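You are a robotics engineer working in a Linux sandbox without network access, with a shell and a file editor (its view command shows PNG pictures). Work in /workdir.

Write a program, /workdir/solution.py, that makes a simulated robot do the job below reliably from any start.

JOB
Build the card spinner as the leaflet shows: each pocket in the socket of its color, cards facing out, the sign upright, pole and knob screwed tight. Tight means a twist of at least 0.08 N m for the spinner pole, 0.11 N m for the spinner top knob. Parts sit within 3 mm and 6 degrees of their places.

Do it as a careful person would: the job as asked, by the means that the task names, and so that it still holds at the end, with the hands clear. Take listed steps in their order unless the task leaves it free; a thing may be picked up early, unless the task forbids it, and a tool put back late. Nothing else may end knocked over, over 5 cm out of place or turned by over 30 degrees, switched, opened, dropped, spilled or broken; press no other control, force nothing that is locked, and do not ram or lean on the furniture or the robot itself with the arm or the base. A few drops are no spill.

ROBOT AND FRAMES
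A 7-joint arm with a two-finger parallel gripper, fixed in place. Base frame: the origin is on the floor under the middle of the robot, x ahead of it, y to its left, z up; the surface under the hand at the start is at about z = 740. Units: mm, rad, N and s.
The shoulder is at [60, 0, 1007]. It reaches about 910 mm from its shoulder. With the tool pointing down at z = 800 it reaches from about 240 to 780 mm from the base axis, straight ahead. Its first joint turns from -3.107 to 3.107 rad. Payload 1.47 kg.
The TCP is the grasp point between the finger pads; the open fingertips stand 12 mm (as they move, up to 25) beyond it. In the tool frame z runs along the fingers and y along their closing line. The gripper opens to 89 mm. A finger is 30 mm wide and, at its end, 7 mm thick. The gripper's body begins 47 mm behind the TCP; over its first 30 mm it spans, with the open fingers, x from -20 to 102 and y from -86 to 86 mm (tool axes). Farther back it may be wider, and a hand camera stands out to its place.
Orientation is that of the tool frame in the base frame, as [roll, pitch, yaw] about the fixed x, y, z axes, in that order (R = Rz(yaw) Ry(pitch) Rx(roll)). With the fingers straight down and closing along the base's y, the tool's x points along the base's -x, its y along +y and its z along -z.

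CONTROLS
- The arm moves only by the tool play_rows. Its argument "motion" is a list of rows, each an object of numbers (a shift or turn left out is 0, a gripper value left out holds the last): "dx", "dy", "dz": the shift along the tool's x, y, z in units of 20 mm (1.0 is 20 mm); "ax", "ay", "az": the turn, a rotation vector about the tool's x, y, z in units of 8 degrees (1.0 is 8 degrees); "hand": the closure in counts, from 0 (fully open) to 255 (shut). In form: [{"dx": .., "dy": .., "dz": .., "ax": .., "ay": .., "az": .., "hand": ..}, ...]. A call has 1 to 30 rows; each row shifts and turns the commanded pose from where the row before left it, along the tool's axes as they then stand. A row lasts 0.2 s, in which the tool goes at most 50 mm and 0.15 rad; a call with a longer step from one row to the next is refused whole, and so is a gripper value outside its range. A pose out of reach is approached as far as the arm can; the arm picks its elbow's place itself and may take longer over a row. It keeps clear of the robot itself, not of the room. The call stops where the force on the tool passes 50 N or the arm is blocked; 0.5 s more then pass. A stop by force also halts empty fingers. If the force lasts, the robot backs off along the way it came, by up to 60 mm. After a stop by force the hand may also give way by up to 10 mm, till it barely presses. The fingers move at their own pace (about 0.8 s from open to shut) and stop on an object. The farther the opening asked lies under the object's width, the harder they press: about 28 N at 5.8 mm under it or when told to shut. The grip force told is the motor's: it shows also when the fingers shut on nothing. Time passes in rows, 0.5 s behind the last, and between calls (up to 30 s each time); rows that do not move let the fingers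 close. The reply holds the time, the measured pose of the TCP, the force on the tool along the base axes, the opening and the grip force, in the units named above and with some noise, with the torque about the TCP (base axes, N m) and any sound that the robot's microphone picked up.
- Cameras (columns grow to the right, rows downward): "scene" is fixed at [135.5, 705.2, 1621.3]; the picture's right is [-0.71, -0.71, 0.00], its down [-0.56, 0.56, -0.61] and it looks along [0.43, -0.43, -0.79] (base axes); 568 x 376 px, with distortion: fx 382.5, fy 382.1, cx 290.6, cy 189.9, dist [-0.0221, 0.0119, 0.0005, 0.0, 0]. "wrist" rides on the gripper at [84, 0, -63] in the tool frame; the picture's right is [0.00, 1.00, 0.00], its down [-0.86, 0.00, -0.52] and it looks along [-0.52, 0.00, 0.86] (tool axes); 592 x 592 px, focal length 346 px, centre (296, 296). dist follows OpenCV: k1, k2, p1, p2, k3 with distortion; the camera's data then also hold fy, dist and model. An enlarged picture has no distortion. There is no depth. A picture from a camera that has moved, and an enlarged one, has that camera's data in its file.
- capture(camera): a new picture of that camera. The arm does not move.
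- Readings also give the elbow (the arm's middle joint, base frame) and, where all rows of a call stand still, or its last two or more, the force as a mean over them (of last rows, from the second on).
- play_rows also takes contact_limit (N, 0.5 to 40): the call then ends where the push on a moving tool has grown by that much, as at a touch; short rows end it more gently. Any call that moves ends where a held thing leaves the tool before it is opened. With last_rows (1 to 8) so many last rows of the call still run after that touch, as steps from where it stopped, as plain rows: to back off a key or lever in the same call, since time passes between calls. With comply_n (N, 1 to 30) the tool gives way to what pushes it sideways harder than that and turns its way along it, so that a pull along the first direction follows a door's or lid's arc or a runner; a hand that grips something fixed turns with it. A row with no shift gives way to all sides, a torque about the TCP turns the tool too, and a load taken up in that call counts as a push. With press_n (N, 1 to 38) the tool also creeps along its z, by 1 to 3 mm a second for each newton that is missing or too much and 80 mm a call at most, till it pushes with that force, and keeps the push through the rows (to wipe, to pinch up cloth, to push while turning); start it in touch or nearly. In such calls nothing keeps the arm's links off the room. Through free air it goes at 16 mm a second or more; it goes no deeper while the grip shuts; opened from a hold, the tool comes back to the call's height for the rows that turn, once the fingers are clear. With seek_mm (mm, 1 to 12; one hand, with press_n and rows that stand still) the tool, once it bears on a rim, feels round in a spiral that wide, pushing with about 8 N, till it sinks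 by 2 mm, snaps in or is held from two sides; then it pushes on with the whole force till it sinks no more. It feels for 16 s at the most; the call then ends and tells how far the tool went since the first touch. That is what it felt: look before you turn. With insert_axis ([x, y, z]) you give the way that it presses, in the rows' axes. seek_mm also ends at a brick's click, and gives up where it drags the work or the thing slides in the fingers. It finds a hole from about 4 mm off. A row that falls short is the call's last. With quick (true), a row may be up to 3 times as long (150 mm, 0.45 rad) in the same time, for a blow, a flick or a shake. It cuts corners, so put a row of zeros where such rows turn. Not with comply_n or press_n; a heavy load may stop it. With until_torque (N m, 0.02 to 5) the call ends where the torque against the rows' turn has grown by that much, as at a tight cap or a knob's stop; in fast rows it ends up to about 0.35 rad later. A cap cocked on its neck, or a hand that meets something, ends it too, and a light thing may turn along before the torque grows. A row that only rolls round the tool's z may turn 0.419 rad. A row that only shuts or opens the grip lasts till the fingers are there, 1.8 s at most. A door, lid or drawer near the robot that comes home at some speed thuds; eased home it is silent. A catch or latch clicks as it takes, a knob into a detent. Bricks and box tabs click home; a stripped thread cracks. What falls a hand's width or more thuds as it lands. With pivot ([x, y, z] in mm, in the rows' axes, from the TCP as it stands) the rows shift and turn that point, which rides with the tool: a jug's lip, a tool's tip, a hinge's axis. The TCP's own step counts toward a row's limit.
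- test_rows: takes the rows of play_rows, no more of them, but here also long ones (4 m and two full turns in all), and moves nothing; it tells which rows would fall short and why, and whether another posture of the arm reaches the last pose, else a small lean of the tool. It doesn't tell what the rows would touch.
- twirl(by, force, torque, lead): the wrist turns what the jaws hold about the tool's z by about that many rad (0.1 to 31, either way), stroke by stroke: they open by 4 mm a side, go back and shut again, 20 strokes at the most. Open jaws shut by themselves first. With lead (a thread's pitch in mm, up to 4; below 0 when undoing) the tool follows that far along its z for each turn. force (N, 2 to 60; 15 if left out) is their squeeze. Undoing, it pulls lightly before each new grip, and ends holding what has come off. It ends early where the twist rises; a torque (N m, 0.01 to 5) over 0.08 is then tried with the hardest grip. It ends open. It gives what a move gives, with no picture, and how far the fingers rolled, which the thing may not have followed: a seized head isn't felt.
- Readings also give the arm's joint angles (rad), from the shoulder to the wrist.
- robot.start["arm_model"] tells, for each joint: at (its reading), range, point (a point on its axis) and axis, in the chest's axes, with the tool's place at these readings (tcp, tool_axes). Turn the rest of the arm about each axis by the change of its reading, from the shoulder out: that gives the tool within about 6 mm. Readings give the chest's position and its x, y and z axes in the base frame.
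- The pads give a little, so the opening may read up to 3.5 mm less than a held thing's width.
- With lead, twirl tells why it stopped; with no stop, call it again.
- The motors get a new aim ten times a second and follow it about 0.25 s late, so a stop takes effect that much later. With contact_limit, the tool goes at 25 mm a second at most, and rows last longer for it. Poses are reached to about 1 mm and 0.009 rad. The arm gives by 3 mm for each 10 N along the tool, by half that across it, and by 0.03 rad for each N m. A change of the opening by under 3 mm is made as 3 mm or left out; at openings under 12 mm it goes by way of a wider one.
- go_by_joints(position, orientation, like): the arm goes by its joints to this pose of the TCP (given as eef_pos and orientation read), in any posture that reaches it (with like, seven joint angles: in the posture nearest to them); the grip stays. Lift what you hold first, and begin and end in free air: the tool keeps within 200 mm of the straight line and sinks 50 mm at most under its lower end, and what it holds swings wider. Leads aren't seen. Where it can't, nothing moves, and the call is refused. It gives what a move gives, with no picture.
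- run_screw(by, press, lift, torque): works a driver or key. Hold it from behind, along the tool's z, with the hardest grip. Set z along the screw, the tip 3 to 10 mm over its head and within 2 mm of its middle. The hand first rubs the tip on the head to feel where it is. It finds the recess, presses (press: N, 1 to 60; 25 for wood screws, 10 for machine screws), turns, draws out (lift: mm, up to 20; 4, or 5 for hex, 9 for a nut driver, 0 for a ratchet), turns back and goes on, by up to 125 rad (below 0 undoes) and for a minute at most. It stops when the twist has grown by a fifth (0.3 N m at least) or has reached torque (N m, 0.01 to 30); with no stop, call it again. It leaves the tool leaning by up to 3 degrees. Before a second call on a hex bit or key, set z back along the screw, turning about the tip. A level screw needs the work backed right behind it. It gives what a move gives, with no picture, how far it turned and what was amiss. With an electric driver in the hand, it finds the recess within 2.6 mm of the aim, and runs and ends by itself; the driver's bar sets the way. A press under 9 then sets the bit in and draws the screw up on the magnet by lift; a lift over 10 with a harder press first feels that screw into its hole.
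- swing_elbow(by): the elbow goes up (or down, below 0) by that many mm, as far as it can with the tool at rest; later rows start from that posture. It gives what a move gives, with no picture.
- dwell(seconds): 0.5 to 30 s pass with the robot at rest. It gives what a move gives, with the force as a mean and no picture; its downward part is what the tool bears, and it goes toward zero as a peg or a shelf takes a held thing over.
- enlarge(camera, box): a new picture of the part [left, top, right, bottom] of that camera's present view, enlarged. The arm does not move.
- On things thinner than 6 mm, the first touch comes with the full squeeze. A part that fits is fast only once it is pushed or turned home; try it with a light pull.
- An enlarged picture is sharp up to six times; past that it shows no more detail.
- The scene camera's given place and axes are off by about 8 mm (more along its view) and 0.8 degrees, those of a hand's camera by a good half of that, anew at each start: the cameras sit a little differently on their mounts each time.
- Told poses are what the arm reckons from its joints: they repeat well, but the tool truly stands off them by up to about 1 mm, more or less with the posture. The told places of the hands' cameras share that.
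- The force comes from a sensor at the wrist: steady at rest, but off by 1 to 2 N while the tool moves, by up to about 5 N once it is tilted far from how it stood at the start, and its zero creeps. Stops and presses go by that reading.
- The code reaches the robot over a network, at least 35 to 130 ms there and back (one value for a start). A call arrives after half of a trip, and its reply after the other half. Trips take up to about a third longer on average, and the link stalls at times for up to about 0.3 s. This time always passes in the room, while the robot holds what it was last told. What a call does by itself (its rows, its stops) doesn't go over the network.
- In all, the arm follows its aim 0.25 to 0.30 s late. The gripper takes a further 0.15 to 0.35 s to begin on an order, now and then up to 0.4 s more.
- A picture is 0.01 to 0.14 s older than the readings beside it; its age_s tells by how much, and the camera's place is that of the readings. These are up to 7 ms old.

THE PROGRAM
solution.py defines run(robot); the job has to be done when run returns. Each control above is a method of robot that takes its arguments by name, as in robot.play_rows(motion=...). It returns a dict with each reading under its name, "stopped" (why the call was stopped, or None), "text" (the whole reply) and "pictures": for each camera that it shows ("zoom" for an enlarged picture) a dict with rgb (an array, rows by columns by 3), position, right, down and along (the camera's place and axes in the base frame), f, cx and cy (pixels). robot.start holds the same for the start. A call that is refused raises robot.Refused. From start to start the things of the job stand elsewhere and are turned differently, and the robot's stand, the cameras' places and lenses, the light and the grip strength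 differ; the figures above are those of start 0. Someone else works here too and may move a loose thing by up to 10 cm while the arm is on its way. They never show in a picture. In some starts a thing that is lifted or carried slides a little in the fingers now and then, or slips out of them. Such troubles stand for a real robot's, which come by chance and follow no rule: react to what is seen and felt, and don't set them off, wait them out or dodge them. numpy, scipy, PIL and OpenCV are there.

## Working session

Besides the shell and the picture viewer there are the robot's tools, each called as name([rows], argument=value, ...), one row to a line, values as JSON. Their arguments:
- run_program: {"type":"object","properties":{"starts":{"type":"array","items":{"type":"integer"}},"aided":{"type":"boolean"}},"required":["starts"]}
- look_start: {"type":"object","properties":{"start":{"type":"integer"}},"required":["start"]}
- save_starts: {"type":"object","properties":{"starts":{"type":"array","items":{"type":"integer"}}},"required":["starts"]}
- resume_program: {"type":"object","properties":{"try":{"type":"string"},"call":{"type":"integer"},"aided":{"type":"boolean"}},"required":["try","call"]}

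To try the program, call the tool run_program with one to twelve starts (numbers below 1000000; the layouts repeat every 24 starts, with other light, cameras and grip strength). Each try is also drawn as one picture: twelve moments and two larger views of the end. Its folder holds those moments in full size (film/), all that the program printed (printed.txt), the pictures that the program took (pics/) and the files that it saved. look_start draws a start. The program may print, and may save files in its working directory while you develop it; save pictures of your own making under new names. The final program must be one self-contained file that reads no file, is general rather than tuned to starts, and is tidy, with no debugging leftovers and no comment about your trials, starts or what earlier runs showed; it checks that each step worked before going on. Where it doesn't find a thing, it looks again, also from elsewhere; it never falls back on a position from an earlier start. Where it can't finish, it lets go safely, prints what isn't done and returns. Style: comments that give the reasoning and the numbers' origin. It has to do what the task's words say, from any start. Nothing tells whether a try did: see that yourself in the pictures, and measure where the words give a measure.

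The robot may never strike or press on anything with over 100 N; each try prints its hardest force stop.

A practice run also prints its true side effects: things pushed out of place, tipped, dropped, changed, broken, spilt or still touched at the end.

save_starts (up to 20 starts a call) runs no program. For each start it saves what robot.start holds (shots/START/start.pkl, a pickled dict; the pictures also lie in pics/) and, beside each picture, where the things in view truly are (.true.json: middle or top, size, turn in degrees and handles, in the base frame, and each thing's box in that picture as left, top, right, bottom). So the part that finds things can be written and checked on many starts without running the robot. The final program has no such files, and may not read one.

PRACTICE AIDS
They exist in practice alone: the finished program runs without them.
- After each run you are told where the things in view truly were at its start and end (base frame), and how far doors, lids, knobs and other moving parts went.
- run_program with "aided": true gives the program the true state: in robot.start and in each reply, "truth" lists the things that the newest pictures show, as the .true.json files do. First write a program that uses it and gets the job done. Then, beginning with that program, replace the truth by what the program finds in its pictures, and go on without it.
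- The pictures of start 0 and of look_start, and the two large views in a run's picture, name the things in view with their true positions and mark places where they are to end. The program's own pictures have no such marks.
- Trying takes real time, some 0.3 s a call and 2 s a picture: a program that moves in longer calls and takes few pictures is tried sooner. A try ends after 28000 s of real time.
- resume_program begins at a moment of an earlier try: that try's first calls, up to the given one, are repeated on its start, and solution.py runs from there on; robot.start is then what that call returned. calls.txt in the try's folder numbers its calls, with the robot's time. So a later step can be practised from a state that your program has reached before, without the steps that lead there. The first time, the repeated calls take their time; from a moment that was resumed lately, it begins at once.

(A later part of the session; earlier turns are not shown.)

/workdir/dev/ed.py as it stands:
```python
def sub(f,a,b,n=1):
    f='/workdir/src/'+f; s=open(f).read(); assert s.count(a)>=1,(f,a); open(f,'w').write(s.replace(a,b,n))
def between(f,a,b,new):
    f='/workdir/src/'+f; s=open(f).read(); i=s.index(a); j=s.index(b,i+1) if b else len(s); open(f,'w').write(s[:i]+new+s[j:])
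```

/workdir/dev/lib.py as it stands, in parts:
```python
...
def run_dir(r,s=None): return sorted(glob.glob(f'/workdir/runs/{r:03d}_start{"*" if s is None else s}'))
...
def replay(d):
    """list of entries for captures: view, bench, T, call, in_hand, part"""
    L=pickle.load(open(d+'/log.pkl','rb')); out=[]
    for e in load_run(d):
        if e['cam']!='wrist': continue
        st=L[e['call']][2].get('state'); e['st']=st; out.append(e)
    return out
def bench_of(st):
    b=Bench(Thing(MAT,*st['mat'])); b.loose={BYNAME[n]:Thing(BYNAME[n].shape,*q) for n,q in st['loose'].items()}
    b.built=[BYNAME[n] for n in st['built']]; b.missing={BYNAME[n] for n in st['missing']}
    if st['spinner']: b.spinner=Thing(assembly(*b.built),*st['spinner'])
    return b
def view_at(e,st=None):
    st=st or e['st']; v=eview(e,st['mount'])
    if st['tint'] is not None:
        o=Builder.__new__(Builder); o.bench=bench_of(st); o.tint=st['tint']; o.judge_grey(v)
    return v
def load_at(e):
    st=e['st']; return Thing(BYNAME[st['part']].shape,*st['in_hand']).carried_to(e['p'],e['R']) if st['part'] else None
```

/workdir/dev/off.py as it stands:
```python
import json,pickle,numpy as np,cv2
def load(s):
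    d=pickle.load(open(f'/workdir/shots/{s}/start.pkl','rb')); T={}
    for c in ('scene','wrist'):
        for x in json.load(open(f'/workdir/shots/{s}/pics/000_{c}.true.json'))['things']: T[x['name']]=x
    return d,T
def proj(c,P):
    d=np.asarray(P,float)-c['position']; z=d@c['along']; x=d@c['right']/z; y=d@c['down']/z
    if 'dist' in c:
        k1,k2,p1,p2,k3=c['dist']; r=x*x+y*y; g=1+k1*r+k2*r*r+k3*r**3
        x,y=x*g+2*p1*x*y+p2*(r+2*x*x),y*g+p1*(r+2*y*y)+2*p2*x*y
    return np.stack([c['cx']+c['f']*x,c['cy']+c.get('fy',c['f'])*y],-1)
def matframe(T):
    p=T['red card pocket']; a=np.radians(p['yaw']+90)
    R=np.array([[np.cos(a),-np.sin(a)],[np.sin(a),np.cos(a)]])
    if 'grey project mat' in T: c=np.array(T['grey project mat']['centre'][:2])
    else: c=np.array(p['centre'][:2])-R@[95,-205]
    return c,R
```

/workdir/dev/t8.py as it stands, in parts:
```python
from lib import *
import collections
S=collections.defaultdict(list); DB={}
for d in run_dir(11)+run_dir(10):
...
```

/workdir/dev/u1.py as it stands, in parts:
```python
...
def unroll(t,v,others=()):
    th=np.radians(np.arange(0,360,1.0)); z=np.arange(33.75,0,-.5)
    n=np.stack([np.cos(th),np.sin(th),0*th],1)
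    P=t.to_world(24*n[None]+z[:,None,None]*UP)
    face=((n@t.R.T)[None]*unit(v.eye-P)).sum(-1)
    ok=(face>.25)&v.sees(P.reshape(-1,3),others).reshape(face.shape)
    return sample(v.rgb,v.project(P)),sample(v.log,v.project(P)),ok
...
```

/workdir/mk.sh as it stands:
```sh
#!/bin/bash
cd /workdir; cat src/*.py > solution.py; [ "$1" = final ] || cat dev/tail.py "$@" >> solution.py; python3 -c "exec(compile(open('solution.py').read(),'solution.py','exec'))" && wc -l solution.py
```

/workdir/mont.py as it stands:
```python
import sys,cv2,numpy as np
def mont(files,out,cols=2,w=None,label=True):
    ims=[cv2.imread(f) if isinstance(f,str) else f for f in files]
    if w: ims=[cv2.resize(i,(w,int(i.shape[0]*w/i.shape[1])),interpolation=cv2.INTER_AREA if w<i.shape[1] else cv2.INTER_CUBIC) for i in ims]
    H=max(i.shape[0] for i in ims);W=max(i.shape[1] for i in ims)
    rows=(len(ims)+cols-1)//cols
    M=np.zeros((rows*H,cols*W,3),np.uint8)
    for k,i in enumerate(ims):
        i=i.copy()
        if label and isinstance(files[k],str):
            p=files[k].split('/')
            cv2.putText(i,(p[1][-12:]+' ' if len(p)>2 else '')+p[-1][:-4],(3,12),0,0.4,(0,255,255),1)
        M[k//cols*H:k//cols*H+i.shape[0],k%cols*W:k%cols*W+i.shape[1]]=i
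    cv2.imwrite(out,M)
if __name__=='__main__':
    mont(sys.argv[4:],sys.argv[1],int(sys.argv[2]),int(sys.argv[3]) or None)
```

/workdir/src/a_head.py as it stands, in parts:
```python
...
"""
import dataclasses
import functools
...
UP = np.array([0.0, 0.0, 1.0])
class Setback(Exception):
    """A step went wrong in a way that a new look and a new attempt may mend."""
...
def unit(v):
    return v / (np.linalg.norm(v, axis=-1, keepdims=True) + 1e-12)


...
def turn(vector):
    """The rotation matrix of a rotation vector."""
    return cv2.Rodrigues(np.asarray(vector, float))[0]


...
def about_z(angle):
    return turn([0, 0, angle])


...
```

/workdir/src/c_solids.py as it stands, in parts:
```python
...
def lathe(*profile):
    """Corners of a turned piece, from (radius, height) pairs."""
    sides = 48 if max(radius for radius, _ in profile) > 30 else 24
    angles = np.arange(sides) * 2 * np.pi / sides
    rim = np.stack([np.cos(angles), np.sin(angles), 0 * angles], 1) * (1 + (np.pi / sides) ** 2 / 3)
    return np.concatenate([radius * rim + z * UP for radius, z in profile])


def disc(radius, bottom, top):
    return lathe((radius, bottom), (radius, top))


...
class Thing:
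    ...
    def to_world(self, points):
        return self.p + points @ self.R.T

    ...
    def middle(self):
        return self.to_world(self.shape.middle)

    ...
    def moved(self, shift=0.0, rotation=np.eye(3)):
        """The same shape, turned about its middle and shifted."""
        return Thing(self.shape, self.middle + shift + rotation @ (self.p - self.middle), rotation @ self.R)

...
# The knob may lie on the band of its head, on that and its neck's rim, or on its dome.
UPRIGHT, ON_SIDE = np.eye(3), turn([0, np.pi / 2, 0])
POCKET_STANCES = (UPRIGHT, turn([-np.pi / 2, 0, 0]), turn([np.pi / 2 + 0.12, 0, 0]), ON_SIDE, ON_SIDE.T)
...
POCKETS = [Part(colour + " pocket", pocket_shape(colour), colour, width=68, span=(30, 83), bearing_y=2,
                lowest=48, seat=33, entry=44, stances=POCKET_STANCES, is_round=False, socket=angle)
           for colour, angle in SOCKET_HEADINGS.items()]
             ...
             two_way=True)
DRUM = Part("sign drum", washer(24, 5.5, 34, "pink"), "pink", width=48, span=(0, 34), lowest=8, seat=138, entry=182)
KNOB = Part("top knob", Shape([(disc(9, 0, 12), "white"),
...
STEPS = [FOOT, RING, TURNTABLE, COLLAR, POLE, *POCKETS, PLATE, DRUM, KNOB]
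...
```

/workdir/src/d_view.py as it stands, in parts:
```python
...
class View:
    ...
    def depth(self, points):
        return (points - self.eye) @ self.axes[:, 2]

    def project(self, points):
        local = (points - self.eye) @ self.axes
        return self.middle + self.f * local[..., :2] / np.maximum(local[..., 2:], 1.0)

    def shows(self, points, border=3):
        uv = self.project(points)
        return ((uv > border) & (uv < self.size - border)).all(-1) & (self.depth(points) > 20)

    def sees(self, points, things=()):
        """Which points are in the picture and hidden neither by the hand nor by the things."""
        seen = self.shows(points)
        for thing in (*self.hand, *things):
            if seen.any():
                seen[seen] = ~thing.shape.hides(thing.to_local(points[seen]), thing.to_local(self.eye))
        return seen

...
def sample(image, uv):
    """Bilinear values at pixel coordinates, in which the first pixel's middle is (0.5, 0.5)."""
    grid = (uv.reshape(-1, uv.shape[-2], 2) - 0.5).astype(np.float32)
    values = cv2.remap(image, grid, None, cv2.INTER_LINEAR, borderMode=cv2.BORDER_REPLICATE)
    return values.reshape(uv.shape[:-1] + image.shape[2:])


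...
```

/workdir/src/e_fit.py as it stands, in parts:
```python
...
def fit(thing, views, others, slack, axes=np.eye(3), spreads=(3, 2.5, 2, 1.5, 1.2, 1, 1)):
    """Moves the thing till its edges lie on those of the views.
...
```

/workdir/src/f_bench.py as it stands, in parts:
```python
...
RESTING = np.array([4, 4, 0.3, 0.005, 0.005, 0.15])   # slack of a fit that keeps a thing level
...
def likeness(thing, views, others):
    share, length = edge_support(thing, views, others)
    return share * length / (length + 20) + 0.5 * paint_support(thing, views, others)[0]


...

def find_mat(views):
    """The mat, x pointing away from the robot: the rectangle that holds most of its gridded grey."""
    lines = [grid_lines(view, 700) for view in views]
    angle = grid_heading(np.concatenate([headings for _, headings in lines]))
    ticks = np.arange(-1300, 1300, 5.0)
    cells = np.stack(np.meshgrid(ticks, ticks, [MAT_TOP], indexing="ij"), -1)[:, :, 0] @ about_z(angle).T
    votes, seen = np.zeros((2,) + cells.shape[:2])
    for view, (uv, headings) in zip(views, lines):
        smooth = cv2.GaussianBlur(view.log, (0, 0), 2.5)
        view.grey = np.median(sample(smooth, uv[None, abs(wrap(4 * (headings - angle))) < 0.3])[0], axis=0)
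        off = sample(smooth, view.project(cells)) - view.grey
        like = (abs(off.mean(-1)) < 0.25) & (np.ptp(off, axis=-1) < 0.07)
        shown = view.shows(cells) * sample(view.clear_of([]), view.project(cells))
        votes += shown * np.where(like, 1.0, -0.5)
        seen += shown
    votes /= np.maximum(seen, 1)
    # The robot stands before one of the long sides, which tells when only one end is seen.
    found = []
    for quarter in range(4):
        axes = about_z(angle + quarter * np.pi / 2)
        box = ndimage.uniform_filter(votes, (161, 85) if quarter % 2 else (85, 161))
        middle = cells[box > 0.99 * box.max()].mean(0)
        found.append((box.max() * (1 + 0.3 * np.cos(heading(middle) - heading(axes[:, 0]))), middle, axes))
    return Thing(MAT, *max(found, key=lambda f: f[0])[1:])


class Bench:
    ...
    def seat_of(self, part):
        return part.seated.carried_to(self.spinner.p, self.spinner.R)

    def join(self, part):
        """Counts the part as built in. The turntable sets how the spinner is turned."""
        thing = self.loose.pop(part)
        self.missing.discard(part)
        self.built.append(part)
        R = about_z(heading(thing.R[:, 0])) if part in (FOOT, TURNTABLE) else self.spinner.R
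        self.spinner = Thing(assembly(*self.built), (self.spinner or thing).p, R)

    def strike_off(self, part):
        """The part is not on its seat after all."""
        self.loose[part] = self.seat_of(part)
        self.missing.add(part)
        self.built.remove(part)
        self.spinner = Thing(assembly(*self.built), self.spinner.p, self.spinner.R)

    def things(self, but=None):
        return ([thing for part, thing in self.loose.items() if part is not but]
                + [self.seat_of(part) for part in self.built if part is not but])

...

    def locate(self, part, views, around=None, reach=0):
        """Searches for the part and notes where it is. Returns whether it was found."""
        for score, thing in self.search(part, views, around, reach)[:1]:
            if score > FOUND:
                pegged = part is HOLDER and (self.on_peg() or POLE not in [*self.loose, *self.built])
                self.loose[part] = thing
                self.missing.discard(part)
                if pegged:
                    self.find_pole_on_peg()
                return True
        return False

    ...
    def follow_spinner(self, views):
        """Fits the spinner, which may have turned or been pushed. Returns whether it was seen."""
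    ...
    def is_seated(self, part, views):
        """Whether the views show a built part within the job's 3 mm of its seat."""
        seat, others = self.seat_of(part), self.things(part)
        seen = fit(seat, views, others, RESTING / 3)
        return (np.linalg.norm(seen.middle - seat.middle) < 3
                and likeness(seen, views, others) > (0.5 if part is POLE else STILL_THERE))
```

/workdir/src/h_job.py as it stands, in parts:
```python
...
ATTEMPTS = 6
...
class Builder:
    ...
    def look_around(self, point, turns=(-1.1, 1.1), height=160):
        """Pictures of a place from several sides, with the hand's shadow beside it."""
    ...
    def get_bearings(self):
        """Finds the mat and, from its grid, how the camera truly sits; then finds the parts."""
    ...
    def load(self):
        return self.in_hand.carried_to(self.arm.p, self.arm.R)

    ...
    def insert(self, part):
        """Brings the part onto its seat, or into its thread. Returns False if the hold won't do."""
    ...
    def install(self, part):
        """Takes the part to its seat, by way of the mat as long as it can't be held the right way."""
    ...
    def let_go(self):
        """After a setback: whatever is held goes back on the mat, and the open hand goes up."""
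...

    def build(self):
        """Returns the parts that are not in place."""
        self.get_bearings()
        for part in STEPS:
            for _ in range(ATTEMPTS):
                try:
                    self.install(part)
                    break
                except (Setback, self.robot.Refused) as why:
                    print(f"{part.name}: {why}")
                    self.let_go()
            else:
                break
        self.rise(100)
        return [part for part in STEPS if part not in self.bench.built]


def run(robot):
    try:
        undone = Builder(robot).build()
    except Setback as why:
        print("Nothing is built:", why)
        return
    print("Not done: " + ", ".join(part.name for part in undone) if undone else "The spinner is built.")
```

View /tmp/a.png

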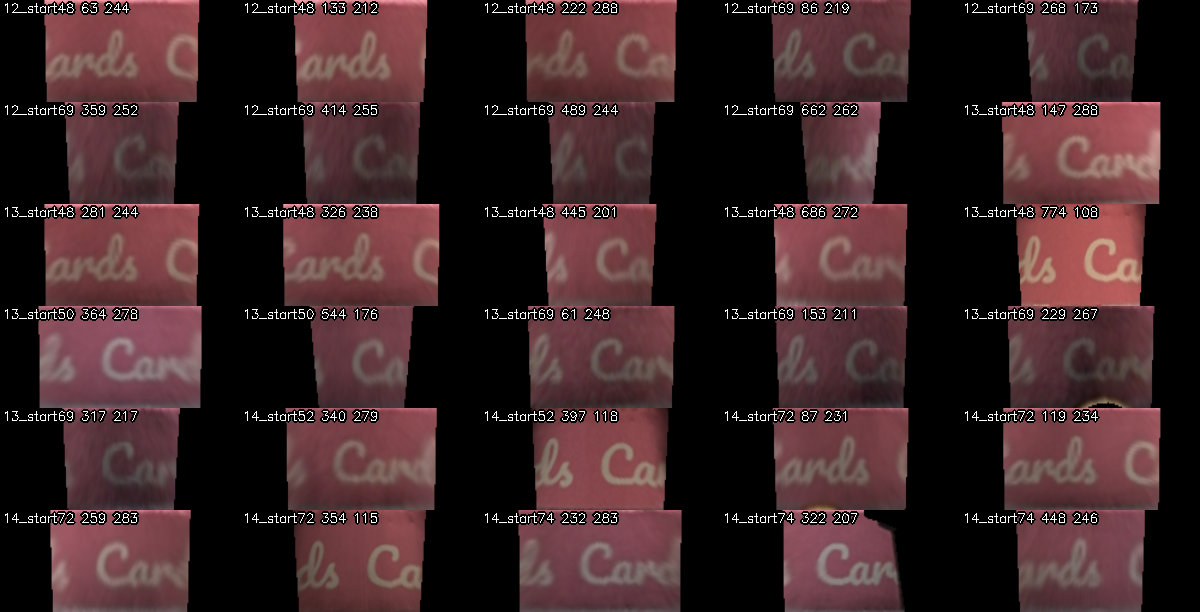

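```bash
cd /workdir/dev && python3 - <<'E'
from lib import *
D=pickle.load(open('/tmp/unroll.pkl','rb')); z=np.arange(33.75,0,-.5); S=[]
prof=[]
for n,c,dep,rgb,lg,ok,h in D:
    pale=lg[...,1]-lg[...,0]
    lo=(z>7)&(z<15); hi=(z>19)&(z<27)
    cols=ok[lo|hi].all(0)
    S.append((pale[lo][:,cols].mean()-pale[hi][:,cols].mean(),cols.sum(),dep,h))
    prof.append(pale[:,cols].mean(1)-np.median(pale[:,cols]))
S=np.array(S); print(np.percentile(S[:,0],[0,2,10,50,90,100])); print(S[np.argsort(S[:,0])[:8]]); print(S[S[:,3]>0][:,0].round(3))
print(np.c_[z,np.nanmean(prof,0)][::2].T.round(2))
E
```

```text
[0.03 0.06 0.1  0.14 0.16 0.22]
[[  0.03  22.   250.98   0.  ]
 [  0.05  54.   276.3    0.  ]
 [  0.05  71.   234.16   0.  ]
 [  0.06  53.   251.16   0.  ]
 [  0.07  66.   185.34   0.  ]
 [  0.07  53.   249.93   0.  ]
 [  0.07  50.   262.52   0.  ]
 [  0.08  78.   286.79   0.  ]]
[0.13 0.14 0.14 0.17 0.18 0.14 0.15 0.15 0.15 0.14 0.15 0.14 0.15 0.15]
[[33.75 32.75 31.75 30.75 29.75 28.75 27.75 26.75 25.75 24.75 23.75 22.75 21.75 20.75 19.75 18.75 17.75 16.75 15.75 14.75 13.75 12.75 11.75 10.75  9.75  8.75  7.75
   6.75  5.75  4.75  3.75  2.75  1.75  0.75]
 [-0.01 -0.08 -0.07 -0.04 -0.04 -0.04 -0.04 -0.04 -0.03 -0.02 -0.    0.02  0.05  0.06  0.06  0.06  0.06  0.09  0.12  0.15  0.16  0.17  0.19  0.2   0.18  0.12  0.06
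   0.02  0.01  0.01  0.03  0.06  0.12  0.22]]
```

```bash
cd /workdir/dev && cat > /tmp/e3.py <<'E'
import sys; sys.path.insert(0,'/workdir/dev')
from ed import *
sub('c_solids.py','''"pink", width=48, span=(0, 34), lowest=8, seat=138, entry=182)''','''"pink", width=48, span=(0, 34), lowest=8, seat=138, entry=182,
            stances=(UPRIGHT, ON_SIDE, UPSIDE_DOWN))''')
sub('c_solids.py','UPRIGHT, ON_SIDE = np.eye(3), turn([0, np.pi / 2, 0])','UPRIGHT, ON_SIDE, UPSIDE_DOWN = (turn([0, tilt, 0]) for tilt in (0, np.pi / 2, np.pi))')
sub('f_bench.py','''def find_mat(views):''','''def reads_upside_down(drum, views, others):
    """The pale lettering's small letters lie 7 to 15 above the drum's underside, where they pale it by 0.14."""
    gains = []
    for view in views:
        low = np.array([disc(24, z, z) for z in range(7, 16)]).reshape(-1, 3)
        both = drum.to_world(np.stack([low, low * [1, 1, -1] + 34 * UP]))
        facing = (unit(low * [1, 1, 0]) @ drum.R.T * unit(view.eye - both)).sum(-1) > 0.25
        seen = (facing & [view.sees(points, others) for points in both]).all(0)
        red, green, _ = np.moveaxis(sample(view.log, view.project(both)), -1, 0)
        gains += list(np.subtract(*(green - red))[seen])
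    return len(gains) > 40 and np.mean(gains) < -0.03


def find_mat(views):''')
sub('f_bench.py','''        low = np.array([disc(24, z, z) for z in range(7, 16)]).reshape(-1, 3)
''','')
sub('f_bench.py','''    gains = []
''','''    low, gains = np.concatenate([lathe((24, z)) @ about_z(z).T for z in np.arange(7, 15, 0.25)]), []
''')
sub('f_bench.py','len(gains) > 40','len(gains) > 100')
sub('f_bench.py','''    def locate(self''','''    def note(self, part, thing, views):
        if part is DRUM and reads_upside_down(thing, views, self.things(part)):
            thing = thing.moved(rotation=turn(np.pi * thing.R[:, 0]))
        self.loose[part] = thing
        self.missing.discard(part)

    def locate(self''')
sub('f_bench.py','''                self.loose[part] = thing
                self.missing.discard(part)
                if pegged''','''                self.note(part, thing, views)
                if pegged''')
sub('f_bench.py','''            self.loose[part] = thing
            self.missing.discard(part)
        return score''','''            self.note(part, thing, views)
        return score''')
sub('f_bench.py','''        return (np.linalg.norm(seen.middle - seat.middle) < 3
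''','''        return (np.linalg.norm(seen.middle - seat.middle) < 3
                and not (part is DRUM and reads_upside_down(seen, views, others))
''')
between('h_job.py','    def build(self)','def run(robot)','''    def inspect(self):
        """A last look from all sides at the pockets, the only parts that the screws don't hold."""
        bench = self.bench
        views = self.look_around(bench.spinner.p + 70 * UP, (-2.1, 0, 2.1), 200)
        bench.follow_spinner(views)
        amiss = [part for part in POCKETS if not bench.is_seated(part, views)]
        for part in amiss:
            bench.strike_off(part)
        if amiss:
            raise Setback("a pocket isn't on its seat")

    def undone(self):
        return [part for part in STEPS if part not in self.bench.built]

    def build(self):
        self.get_bearings()
        setbacks = collections.Counter()
        while max(setbacks.values(), default=0) < ATTEMPTS:
            step = self.undone()[0].name if self.undone() else "last look"
            try:
                if not self.undone():
                    return self.inspect()
                self.install(self.undone()[0])
            except (Setback, self.robot.Refused) as why:
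                print(f"{step}: {why}")
                setbacks[step] += 1
                self.let_go()


''')
between('h_job.py','def run(robot)',None,'''def run(robot):
    builder = Builder(robot)
    try:
        builder.build()
    except (Setback, robot.Refused) as why:
        print("Stopped:", why)
    undone = ", ".join(part.name for part in builder.undone())
    print("Not done: " + undone if undone else "The spinner is built.")
''')
sub('a_head.py','import dataclasses','import collections\nimport dataclasses')
E
python3 /tmp/e3.py && cd /workdir && ./mk.sh && python3 -c "import solution"; cd dev; python3 - <<'E'
from lib import *
import collections
C=collections.Counter()
for d in run_dir(14):
    for e in replay(d):
        st=e['st']
        if not st or st.get('tint') is None: continue
        b=bench_of(st); t=load_at(e) if st['part']=='sign drum' else b.loose.get(DRUM) or (b.seat_of(DRUM) if DRUM in b.built else None)
        if t is None: continue
        v=view_at(e)
        if not(v.shows(t.middle[None])[0]): continue
        if st['part'] and st['part']!='sign drum': v.hand=[*v.hand,load_at(e)]
        t=fit(t,[v],b.things(DRUM),RESTING)
        if likeness(t,[v],b.things(DRUM))<.85: continue
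        f=t.moved(rotation=turn(np.pi*t.R[:,0]))
        C[(int(v.depth(t.middle)//100),bool(reads_upside_down(t,[v],b.things(DRUM))),bool(reads_upside_down(f,[v],b.things(DRUM))))]+=1
print(sorted(C.items()))
E
```

```text
1884 solution.py
[((1, False, False), 19), ((1, False, True), 28), ((2, False, False), 16), ((2, False, True), 60), ((3, False, False), 2), ((3, False, True), 45), ((4, False, True), 2), ((5, False, True), 1)]
```

run_program(starts=[97,99,101,103,104,107,119,117], aided=true)

```text
start 97: the program ran to its end; ended at 1197 s after 735 calls; force stops 0; side effects: none; picture: runs/015_start97/film.png
truly, at the start (base frame, mm): spinner foot middle [596.0, 271.0, 783.0], turned 0.0 degrees; bearing ring middle [436.0, 72.0, 754.0], turned -50.0 degrees; spinner turntable middle [709.0, 499.0, 758.0], turned -18.0 degrees; brass collar middle [426.0, 272.0, 754.0], turned -114.0 degrees; red card pocket middle [723.0, 52.0, 791.0], turned -90.0 degrees; yellow card pocket middle [614.0, 108.0, 791.0], turned -90.0 degrees; green card pocket middle [722.0, -63.0, 791.0], turned -90.0 degrees; blue card pocket middle [613.0, -7.0, 791.0], turned -90.0 degrees; sign plate middle [445.0, 450.0, 753.0], turned 158.0 degrees; sign drum middle [665.0, -46.0, 766.0], turned -85.0 degrees; spinner pole middle [517.0, -66.0, 824.0], turned -90.0 degrees; spinner top knob middle [584.0, -84.0, 763.0], turned 12.0 degrees; pole peg holder middle [517.0, -66.0, 760.0], turned -90.0 degrees
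truly, at the end (base frame, mm): spinner foot middle [596.0, 271.0, 783.0], turned 0.0 degrees; spinner turntable middle [596.0, 271.0, 786.0], turned -108.0 degrees; brass collar middle [596.0, 271.0, 801.0], turned -160.0 degrees; red card pocket middle [544.0, 288.0, 824.0], turned -108.0 degrees; yellow card pocket middle [580.0, 220.0, 824.0], turned -18.0 degrees; green card pocket middle [648.0, 255.0, 824.0], turned 72.0 degrees; blue card pocket middle [613.0, 323.0, 824.0], turned 162.0 degrees; sign plate middle [596.0, 272.0, 882.0], turned 136.0 degrees; sign drum middle [596.0, 271.0, 904.0], turned -85.0 degrees; spinner pole middle [596.0, 271.0, 869.0], turned -95.0 degrees; spinner top knob middle [596.0, 271.0, 939.0], turned 127.0 degrees; grey project mat middle [630.0, 258.0, 744.0], turned -90.0 degrees
Traceback (most recent call last):
KeyError: 'eef_pos'
Traceback (most recent call last):
KeyError: 'eef_pos'
Traceback (most recent call last):
KeyError: 'eef_pos'
Traceback (most recent call last):
KeyError: 'eef_pos'
The spinner is built.
calls 736 real 1514 cpu 124

start 99: the program ran to its end; ended at 979 s after 580 calls; force stops 0; side effects: none; picture: runs/015_start99/film.png
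truly, at the start (base frame, mm): spinner foot middle [666.0, 234.0, 783.0], turned -99.0 degrees; bearing ring middle [447.0, 257.0, 754.0], turned 171.0 degrees; spinner turntable middle [701.0, 542.0, 758.0], turned 71.0 degrees; brass collar middle [450.0, 562.0, 754.0], turned -168.0 degrees; red card pocket middle [723.0, 16.0, 791.0], turned -90.0 degrees; yellow card pocket middle [613.0, 71.0, 791.0], turned -90.0 degrees; green card pocket middle [723.0, -99.0, 791.0], turned -90.0 degrees; blue card pocket middle [613.0, -44.0, 791.0], turned -90.0 degrees; sign plate middle [523.0, 479.0, 753.0], turned -170.0 degrees; sign drum middle [481.0, 165.0, 766.0], turned -76.0 degrees; spinner pole middle [518.0, -104.0, 824.0], turned -90.0 degrees; spinner top knob middle [506.0, 305.0, 763.0], turned 22.0 degrees; grey project mat middle [628.0, 221.0, 744.0], turned -90.0 degrees; pole peg holder middle [518.0, -104.0, 760.0], turned -90.0 degrees
truly, at the end (base frame, mm): spinner turntable middle [660.0, 230.0, 786.0], turned 158.0 degrees; brass collar middle [660.0, 230.0, 801.0], turned 165.0 degrees; red card pocket middle [681.0, 280.0, 824.0], turned 158.0 degrees; yellow card pocket middle [611.0, 251.0, 824.0], turned -112.0 degrees; green card pocket middle [640.0, 180.0, 824.0], turned -22.0 degrees; blue card pocket middle [711.0, 210.0, 824.0], turned 68.0 degrees; sign plate middle [659.0, 231.0, 882.0], turned -177.0 degrees; sign drum middle [659.0, 231.0, 904.0], turned -71.0 degrees; spinner pole middle [660.0, 231.0, 869.0], turned -82.0 degrees; spinner top knob middle [660.0, 231.0, 939.0], turned -69.0 degrees; grey project mat middle [628.0, 221.0, 744.0], turned -90.0 degrees; card spinner leaflet middle [961.0, 284.0, 873.0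], turned -91.0 degrees
turntable: it slipped out of the fingers
Traceback (most recent call last):
KeyError: 'eef_pos'
The spinner is built.
calls 581 real 1231 cpu 97

start 101: the program ran to its end; ended at 1037 s after 580 calls; force stops 0; side effects: none; picture: runs/015_start101/film.png
truly, at the start (base frame, mm): spinner foot middle [624.0, 233.0, 783.0], turned -47.0 degrees; bearing ring middle [423.0, 256.0, 754.0], turned 50.0 degrees; spinner turntable middle [621.0, 483.0, 758.0], turned 89.0 degrees; brass collar middle [647.0, 365.0, 754.0], turned -3.0 degrees; red card pocket middle [659.0, -37.0, 791.0], turned -91.0 degrees; yellow card pocket middle [550.0, 21.0, 791.0], turned -91.0 degrees; green card pocket middle [656.0, -152.0, 791.0], turned -91.0 degrees; blue card pocket middle [547.0, -94.0, 791.0], turned -91.0 degrees; sign plate middle [384.0, 490.0, 753.0], turned 148.0 degrees; sign drum middle [414.0, 55.0, 766.0], turned -72.0 degrees; spinner pole middle [451.0, -152.0, 824.0], turned -91.0 degrees; spinner top knob middle [717.0, -15.0, 763.0], turned -91.0 degrees; pole peg holder middle [451.0, -152.0, 760.0], turned -91.0 degrees
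truly, at the end (base frame, mm): spinner foot middle [624.0, 233.0, 783.0], turned -48.0 degrees; spinner turntable middle [624.0, 233.0, 786.0], turned 68.0 degrees; brass collar middle [624.0, 233.0, 801.0], turned 3.0 degrees; red card pocket middle [675.0, 213.0, 824.0], turned 68.0 degrees; yellow card pocket middle [645.0, 283.0, 824.0], turned 158.0 degrees; green card pocket middle [574.0, 253.0, 824.0], turned -112.0 degrees; blue card pocket middle [604.0, 182.0, 824.0], turned -22.0 degrees; sign plate middle [624.0, 233.0, 882.0], turned 122.0 degrees; sign drum middle [624.0, 233.0, 904.0], turned -72.0 degrees; spinner pole middle [624.0, 233.0, 869.0], turned -105.0 degrees; spinner top knob middle [624.0, 233.0, 939.0], turned -65.0 degrees; grey project mat middle [568.0, 170.0, 744.0], turned -91.0 degrees; card spinner leaflet middle [920.0, 221.0, 873.0], turned -93.0 degrees
yellow pocket: it slipped out of the fingers
yellow pocket: it slipped out of the fingers
sign drum: it slipped out of the fingers
The spinner is built.
calls 581 real 1206 cpu 107

start 103: the program ran to its end; ended at 1066 s after 661 calls; force stops 0; side effects: none; picture: runs/015_start103/film.png
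truly, at the start (base frame, mm): spinner foot middle [626.0, 269.0, 783.0], turned -19.0 degrees; bearing ring middle [348.0, 289.0, 754.0], turned -149.0 degrees; spinner turntable middle [561.0, 577.0, 758.0], turned -102.0 degrees; brass collar middle [412.0, 295.0, 754.0], turned -133.0 degrees; red card pocket middle [611.0, 92.0, 791.0], turned -90.0 degrees; yellow card pocket middle [501.0, 147.0, 791.0], turned -90.0 degrees; green card pocket middle [611.0, -23.0, 791.0], turned -90.0 degrees; blue card pocket middle [501.0, 32.0, 791.0], turned -90.0 degrees; sign plate middle [362.0, 644.0, 753.0], turned 12.0 degrees; sign drum middle [539.0, -83.0, 766.0], turned -140.0 degrees; spinner pole middle [406.0, -28.0, 824.0], turned -90.0 degrees; spinner top knob middle [353.0, 223.0, 763.0], turned -56.0 degrees; pole peg holder middle [406.0, -28.0, 760.0], turned -90.0 degrees; grey project mat middle [516.0, 297.0, 744.0], turned -90.0 degrees
truly, at the end (base frame, mm): spinner turntable middle [626.0, 268.0, 786.0], turned -110.0 degrees; brass collar middle [626.0, 267.0, 801.0], turned -133.0 degrees; red card pocket middle [575.0, 286.0, 824.0], turned -110.0 degrees; yellow card pocket middle [609.0, 216.0, 824.0], turned -20.0 degrees; green card pocket middle [678.0, 249.0, 824.0], turned 70.0 degrees; blue card pocket middle [645.0, 318.0, 824.0], turned 160.0 degrees; sign plate middle [626.0, 267.0, 882.0], turned 1.0 degrees; sign drum middle [626.0, 267.0, 904.0], turned -149.0 degrees; spinner pole middle [626.0, 267.0, 869.0], turned -79.0 degrees; spinner top knob middle [626.0, 267.0, 939.0], turned -85.0 degrees; grey project mat middle [516.0, 297.0, 744.0], turned -90.0 degrees; card spinner leaflet middle [855.0, 289.0, 873.0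], turned -86.0 degrees
Traceback (most recent call last):
KeyError: 'eef_pos'
Traceback (most recent call last):
KeyError: 'eef_pos'
Traceback (most recent call last):
KeyError: 'eef_pos'
Traceback (most recent call last):
KeyError: 'eef_pos'
The spinner is built.
calls 662 real 1462 cpu 105

start 104: the program ran to its end; ended at 445 s after 335 calls; force stops 0; side effects: none; picture: runs/015_start104/film.png
truly, at the start (base frame, mm): spinner foot middle [521.0, 167.0, 783.0], turned -21.0 degrees; bearing ring middle [703.0, 229.0, 754.0], turned 83.0 degrees; spinner turntable middle [701.0, 387.0, 758.0], turned -120.0 degrees; brass collar middle [485.0, 315.0, 754.0], turned 67.0 degrees; red card pocket middle [707.0, -44.0, 791.0], turned -91.0 degrees; yellow card pocket middle [598.0, 13.0, 791.0], turned -91.0 degrees; green card pocket middle [705.0, -159.0, 791.0], turned -91.0 degrees; blue card pocket middle [596.0, -102.0, 791.0], turned -91.0 degrees; sign plate middle [437.0, 418.0, 753.0], turned 28.0 degrees; sign drum middle [758.0, 116.0, 766.0], turned -138.0 degrees; spinner pole middle [500.0, -161.0, 824.0], turned -91.0 degrees; spinner top knob middle [745.0, -73.0, 763.0], turned -84.0 degrees; pole peg holder middle [500.0, -161.0, 760.0], turned -91.0 degrees; grey project mat middle [615.0, 162.0, 744.0], turned -91.0 degrees
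truly, at the end (base frame, mm): spinner foot middle [521.0, 167.0, 783.0], turned -21.0 degrees; spinner turntable middle [520.0, 167.0, 786.0], turned -115.0 degrees; brass collar middle [521.0, 168.0, 801.0], turned 63.0 degrees; red card pocket middle [707.0, -44.0, 791.0], turned -91.0 degrees; yellow card pocket middle [598.0, 13.0, 791.0], turned -91.0 degrees; green card pocket middle [705.0, -159.0, 791.0], turned -91.0 degrees; blue card pocket middle [596.0, -102.0, 791.0], turned -91.0 degrees; sign plate middle [437.0, 418.0, 753.0], turned 28.0 degrees; sign drum middle [758.0, 116.0, 766.0], turned -138.0 degrees; spinner pole middle [500.0, -160.0, 824.0], turned -90.0 degrees; spinner top knob middle [745.0, -73.0, 763.0], turned -84.0 degrees; grey project mat middle [615.0, 162.0, 744.0], turned -91.0 degrees; card spinner leaflet middle [980.0, 178.0, 873.0], turned -89.0 degrees; pole peg holder middle [500.0, -161.0, 760.0], turned -91.0 degrees; wrapped notelet pack middle [980.0, -211.0, 755.0], turned -97.0 degrees
pole: it slipped out of the fingers
pole: it isn't to be seen
pole: it isn't to be seen
pole: no grasp is free
pole: no grasp is free
pole: no grasp is free
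Not done: pole, yellow pocket, green pocket, blue pocket, red pocket, sign plate, sign drum, top knob
calls 336 real 485 cpu 87

start 107: the program ran to its end; ended at 1361 s after 821 calls; force stops 0; side effects: none; picture: runs/015_start107/film.png
truly, at the start (base frame, mm): spinner foot middle [646.0, 246.0, 783.0], turned -15.0 degrees; bearing ring middle [334.0, 66.0, 754.0], turned 12.0 degrees; spinner turntable middle [553.0, 521.0, 758.0], turned 99.0 degrees; brass collar middle [556.0, 395.0, 754.0], turned -131.0 degrees; red card pocket middle [618.0, 17.0, 791.0], turned -89.0 degrees; yellow card pocket middle [507.0, 71.0, 791.0], turned -89.0 degrees; green card pocket middle [619.0, -98.0, 791.0], turned -89.0 degrees; blue card pocket middle [509.0, -44.0, 791.0], turned -89.0 degrees; sign plate middle [392.0, 345.0, 753.0], turned 20.0 degrees; sign drum middle [542.0, -190.0, 763.0], turned -150.0 degrees; spinner pole middle [414.0, -106.0, 824.0], turned -89.0 degrees; spinner top knob middle [384.0, 219.0, 763.0], turned -100.0 degrees; grey project mat middle [521.0, 221.0, 744.0], turned -89.0 degrees; pole peg holder middle [414.0, -106.0, 760.0], turned -89.0 degrees
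truly, at the end (base frame, mm): spinner turntable middle [646.0, 246.0, 786.0], turned 69.0 degrees; brass collar middle [647.0, 246.0, 801.0], turned -130.0 degrees; red card pocket middle [697.0, 225.0, 824.0], turned 69.0 degrees; yellow card pocket middle [667.0, 296.0, 824.0], turned 159.0 degrees; green card pocket middle [596.0, 266.0, 824.0], turned -112.0 degrees; blue card pocket middle [627.0, 195.0, 824.0], turned -21.0 degrees; sign plate middle [647.0, 246.0, 882.0], turned 31.0 degrees; sign drum middle [647.0, 246.0, 904.0], turned -109.0 degrees; spinner pole middle [646.0, 246.0, 869.0], turned -94.0 degrees; spinner top knob middle [646.0, 246.0, 939.0], turned -79.0 degrees; grey project mat middle [521.0, 221.0, 744.0], turned -89.0 degrees; card spinner leaflet middle [865.0, 238.0, 873.0], turned -93.0 degrees
sign drum: it doesn't stay in place
sign drum: it doesn't stay in place
sign drum: it doesn't stay in place
Traceback (most recent call last):
KeyError: 'eef_pos'
The spinner is built.
calls 822 real 1648 cpu 246

start 119: the program ran to its end; ended at 831 s after 470 calls; force stops 0; side effects: none; picture: runs/015_start119/film.png
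truly, at the start (base frame, mm): spinner foot middle [578.0, 340.0, 783.0], turned -90.0 degrees; bearing ring middle [592.0, 534.0, 754.0], turned 156.0 degrees; spinner turntable middle [601.0, 674.0, 758.0], turned -93.0 degrees; brass collar middle [452.0, 281.0, 754.0], turned -70.0 degrees; red card pocket middle [672.0, 135.0, 791.0], turned -90.0 degrees; yellow card pocket middle [562.0, 190.0, 791.0], turned -90.0 degrees; green card pocket middle [671.0, 20.0, 791.0], turned -90.0 degrees; blue card pocket middle [561.0, 75.0, 791.0], turned -90.0 degrees; sign plate middle [386.0, 513.0, 753.0], turned -122.0 degrees; sign drum middle [590.0, -33.0, 766.0], turned -146.0 degrees; spinner pole middle [466.0, 16.0, 824.0], turned -90.0 degrees; spinner top knob middle [382.0, -12.0, 763.0], turned 159.0 degrees
truly, at the end (base frame, mm): spinner turntable middle [577.0, 340.0, 786.0], turned -10.0 degrees; brass collar middle [577.0, 341.0, 801.0], turned -73.0 degrees; red card pocket middle [568.0, 287.0, 824.0], turned -10.0 degrees; yellow card pocket middle [631.0, 331.0, 824.0], turned 80.0 degrees; green card pocket middle [587.0, 394.0, 824.0], turned 170.0 degrees; blue card pocket middle [523.0, 350.0, 824.0], turned -100.0 degrees; sign plate middle [578.0, 340.0, 882.0], turned -145.0 degrees; sign drum middle [578.0, 341.0, 904.0], turned -139.0 degrees; spinner pole middle [578.0, 340.0, 869.0], turned -89.0 degrees; spinner top knob middle [578.0, 340.0, 939.0], turned 115.0 degrees; grey project mat middle [578.0, 340.0, 744.0], turned -90.0 degrees; pole peg holder middle [466.0, 16.0, 760.0], turned -90.0 degrees; card spinner leaflet middle [915.0, 215.0, 873.0], turned -92.0 degrees
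The spinner is built.
calls 471 real 1004 cpu 81

start 117: the program ran to its end; ended at 1069 s after 524 calls; force stops 0; side effects: none; picture: runs/015_start117/film.png
truly, at the start (base frame, mm): spinner foot middle [749.0, 165.0, 783.0], turned -84.0 degrees; bearing ring middle [449.0, 224.0, 754.0], turned -168.0 degrees; spinner turntable middle [705.0, 382.0, 758.0], turned 115.0 degrees; brass collar middle [421.0, 506.0, 754.0], turned -30.0 degrees; red card pocket middle [709.0, -46.0, 791.0], turned -90.0 degrees; yellow card pocket middle [599.0, 8.0, 791.0], turned -90.0 degrees; green card pocket middle [710.0, -161.0, 791.0], turned -90.0 degrees; blue card pocket middle [600.0, -107.0, 791.0], turned -90.0 degrees; sign plate middle [529.0, 181.0, 753.0], turned 58.0 degrees; sign drum middle [674.0, 31.0, 766.0], turned 178.0 degrees; spinner pole middle [505.0, -168.0, 824.0], turned -90.0 degrees; spinner top knob middle [652.0, -207.0, 763.0], turned -148.0 degrees; grey project mat middle [612.0, 158.0, 744.0], turned -90.0 degrees
truly, at the end (base frame, mm): spinner foot middle [685.0, 150.0, 783.0], turned -80.0 degrees; spinner turntable middle [685.0, 151.0, 786.0], turned 148.0 degrees; brass collar middle [685.0, 150.0, 801.0], turned -41.0 degrees; red card pocket middle [714.0, 197.0, 824.0], turned 148.0 degrees; yellow card pocket middle [639.0, 180.0, 824.0], turned -122.0 degrees; green card pocket middle [656.0, 105.0, 824.0], turned -32.0 degrees; blue card pocket middle [731.0, 122.0, 824.0], turned 58.0 degrees; sign plate middle [685.0, 150.0, 882.0], turned 55.0 degrees; sign drum middle [685.0, 151.0, 904.0], turned -106.0 degrees; spinner pole middle [685.0, 150.0, 869.0], turned -84.0 degrees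; spinner top knob middle [685.0, 150.0, 939.0], turned -99.0 degrees; grey project mat middle [612.0, 158.0, 744.0], turned -90.0 degrees; card spinner leaflet middle [976.0, 76.0, 873.0], turned -91.0 degrees
foot: it slipped out of the fingers
Traceback (most recent call last):
KeyError: 'eef_pos'
Traceback (most recent call last):
KeyError: 'eef_pos'
The spinner is built.
calls 525 real 1437 cpu 98
```

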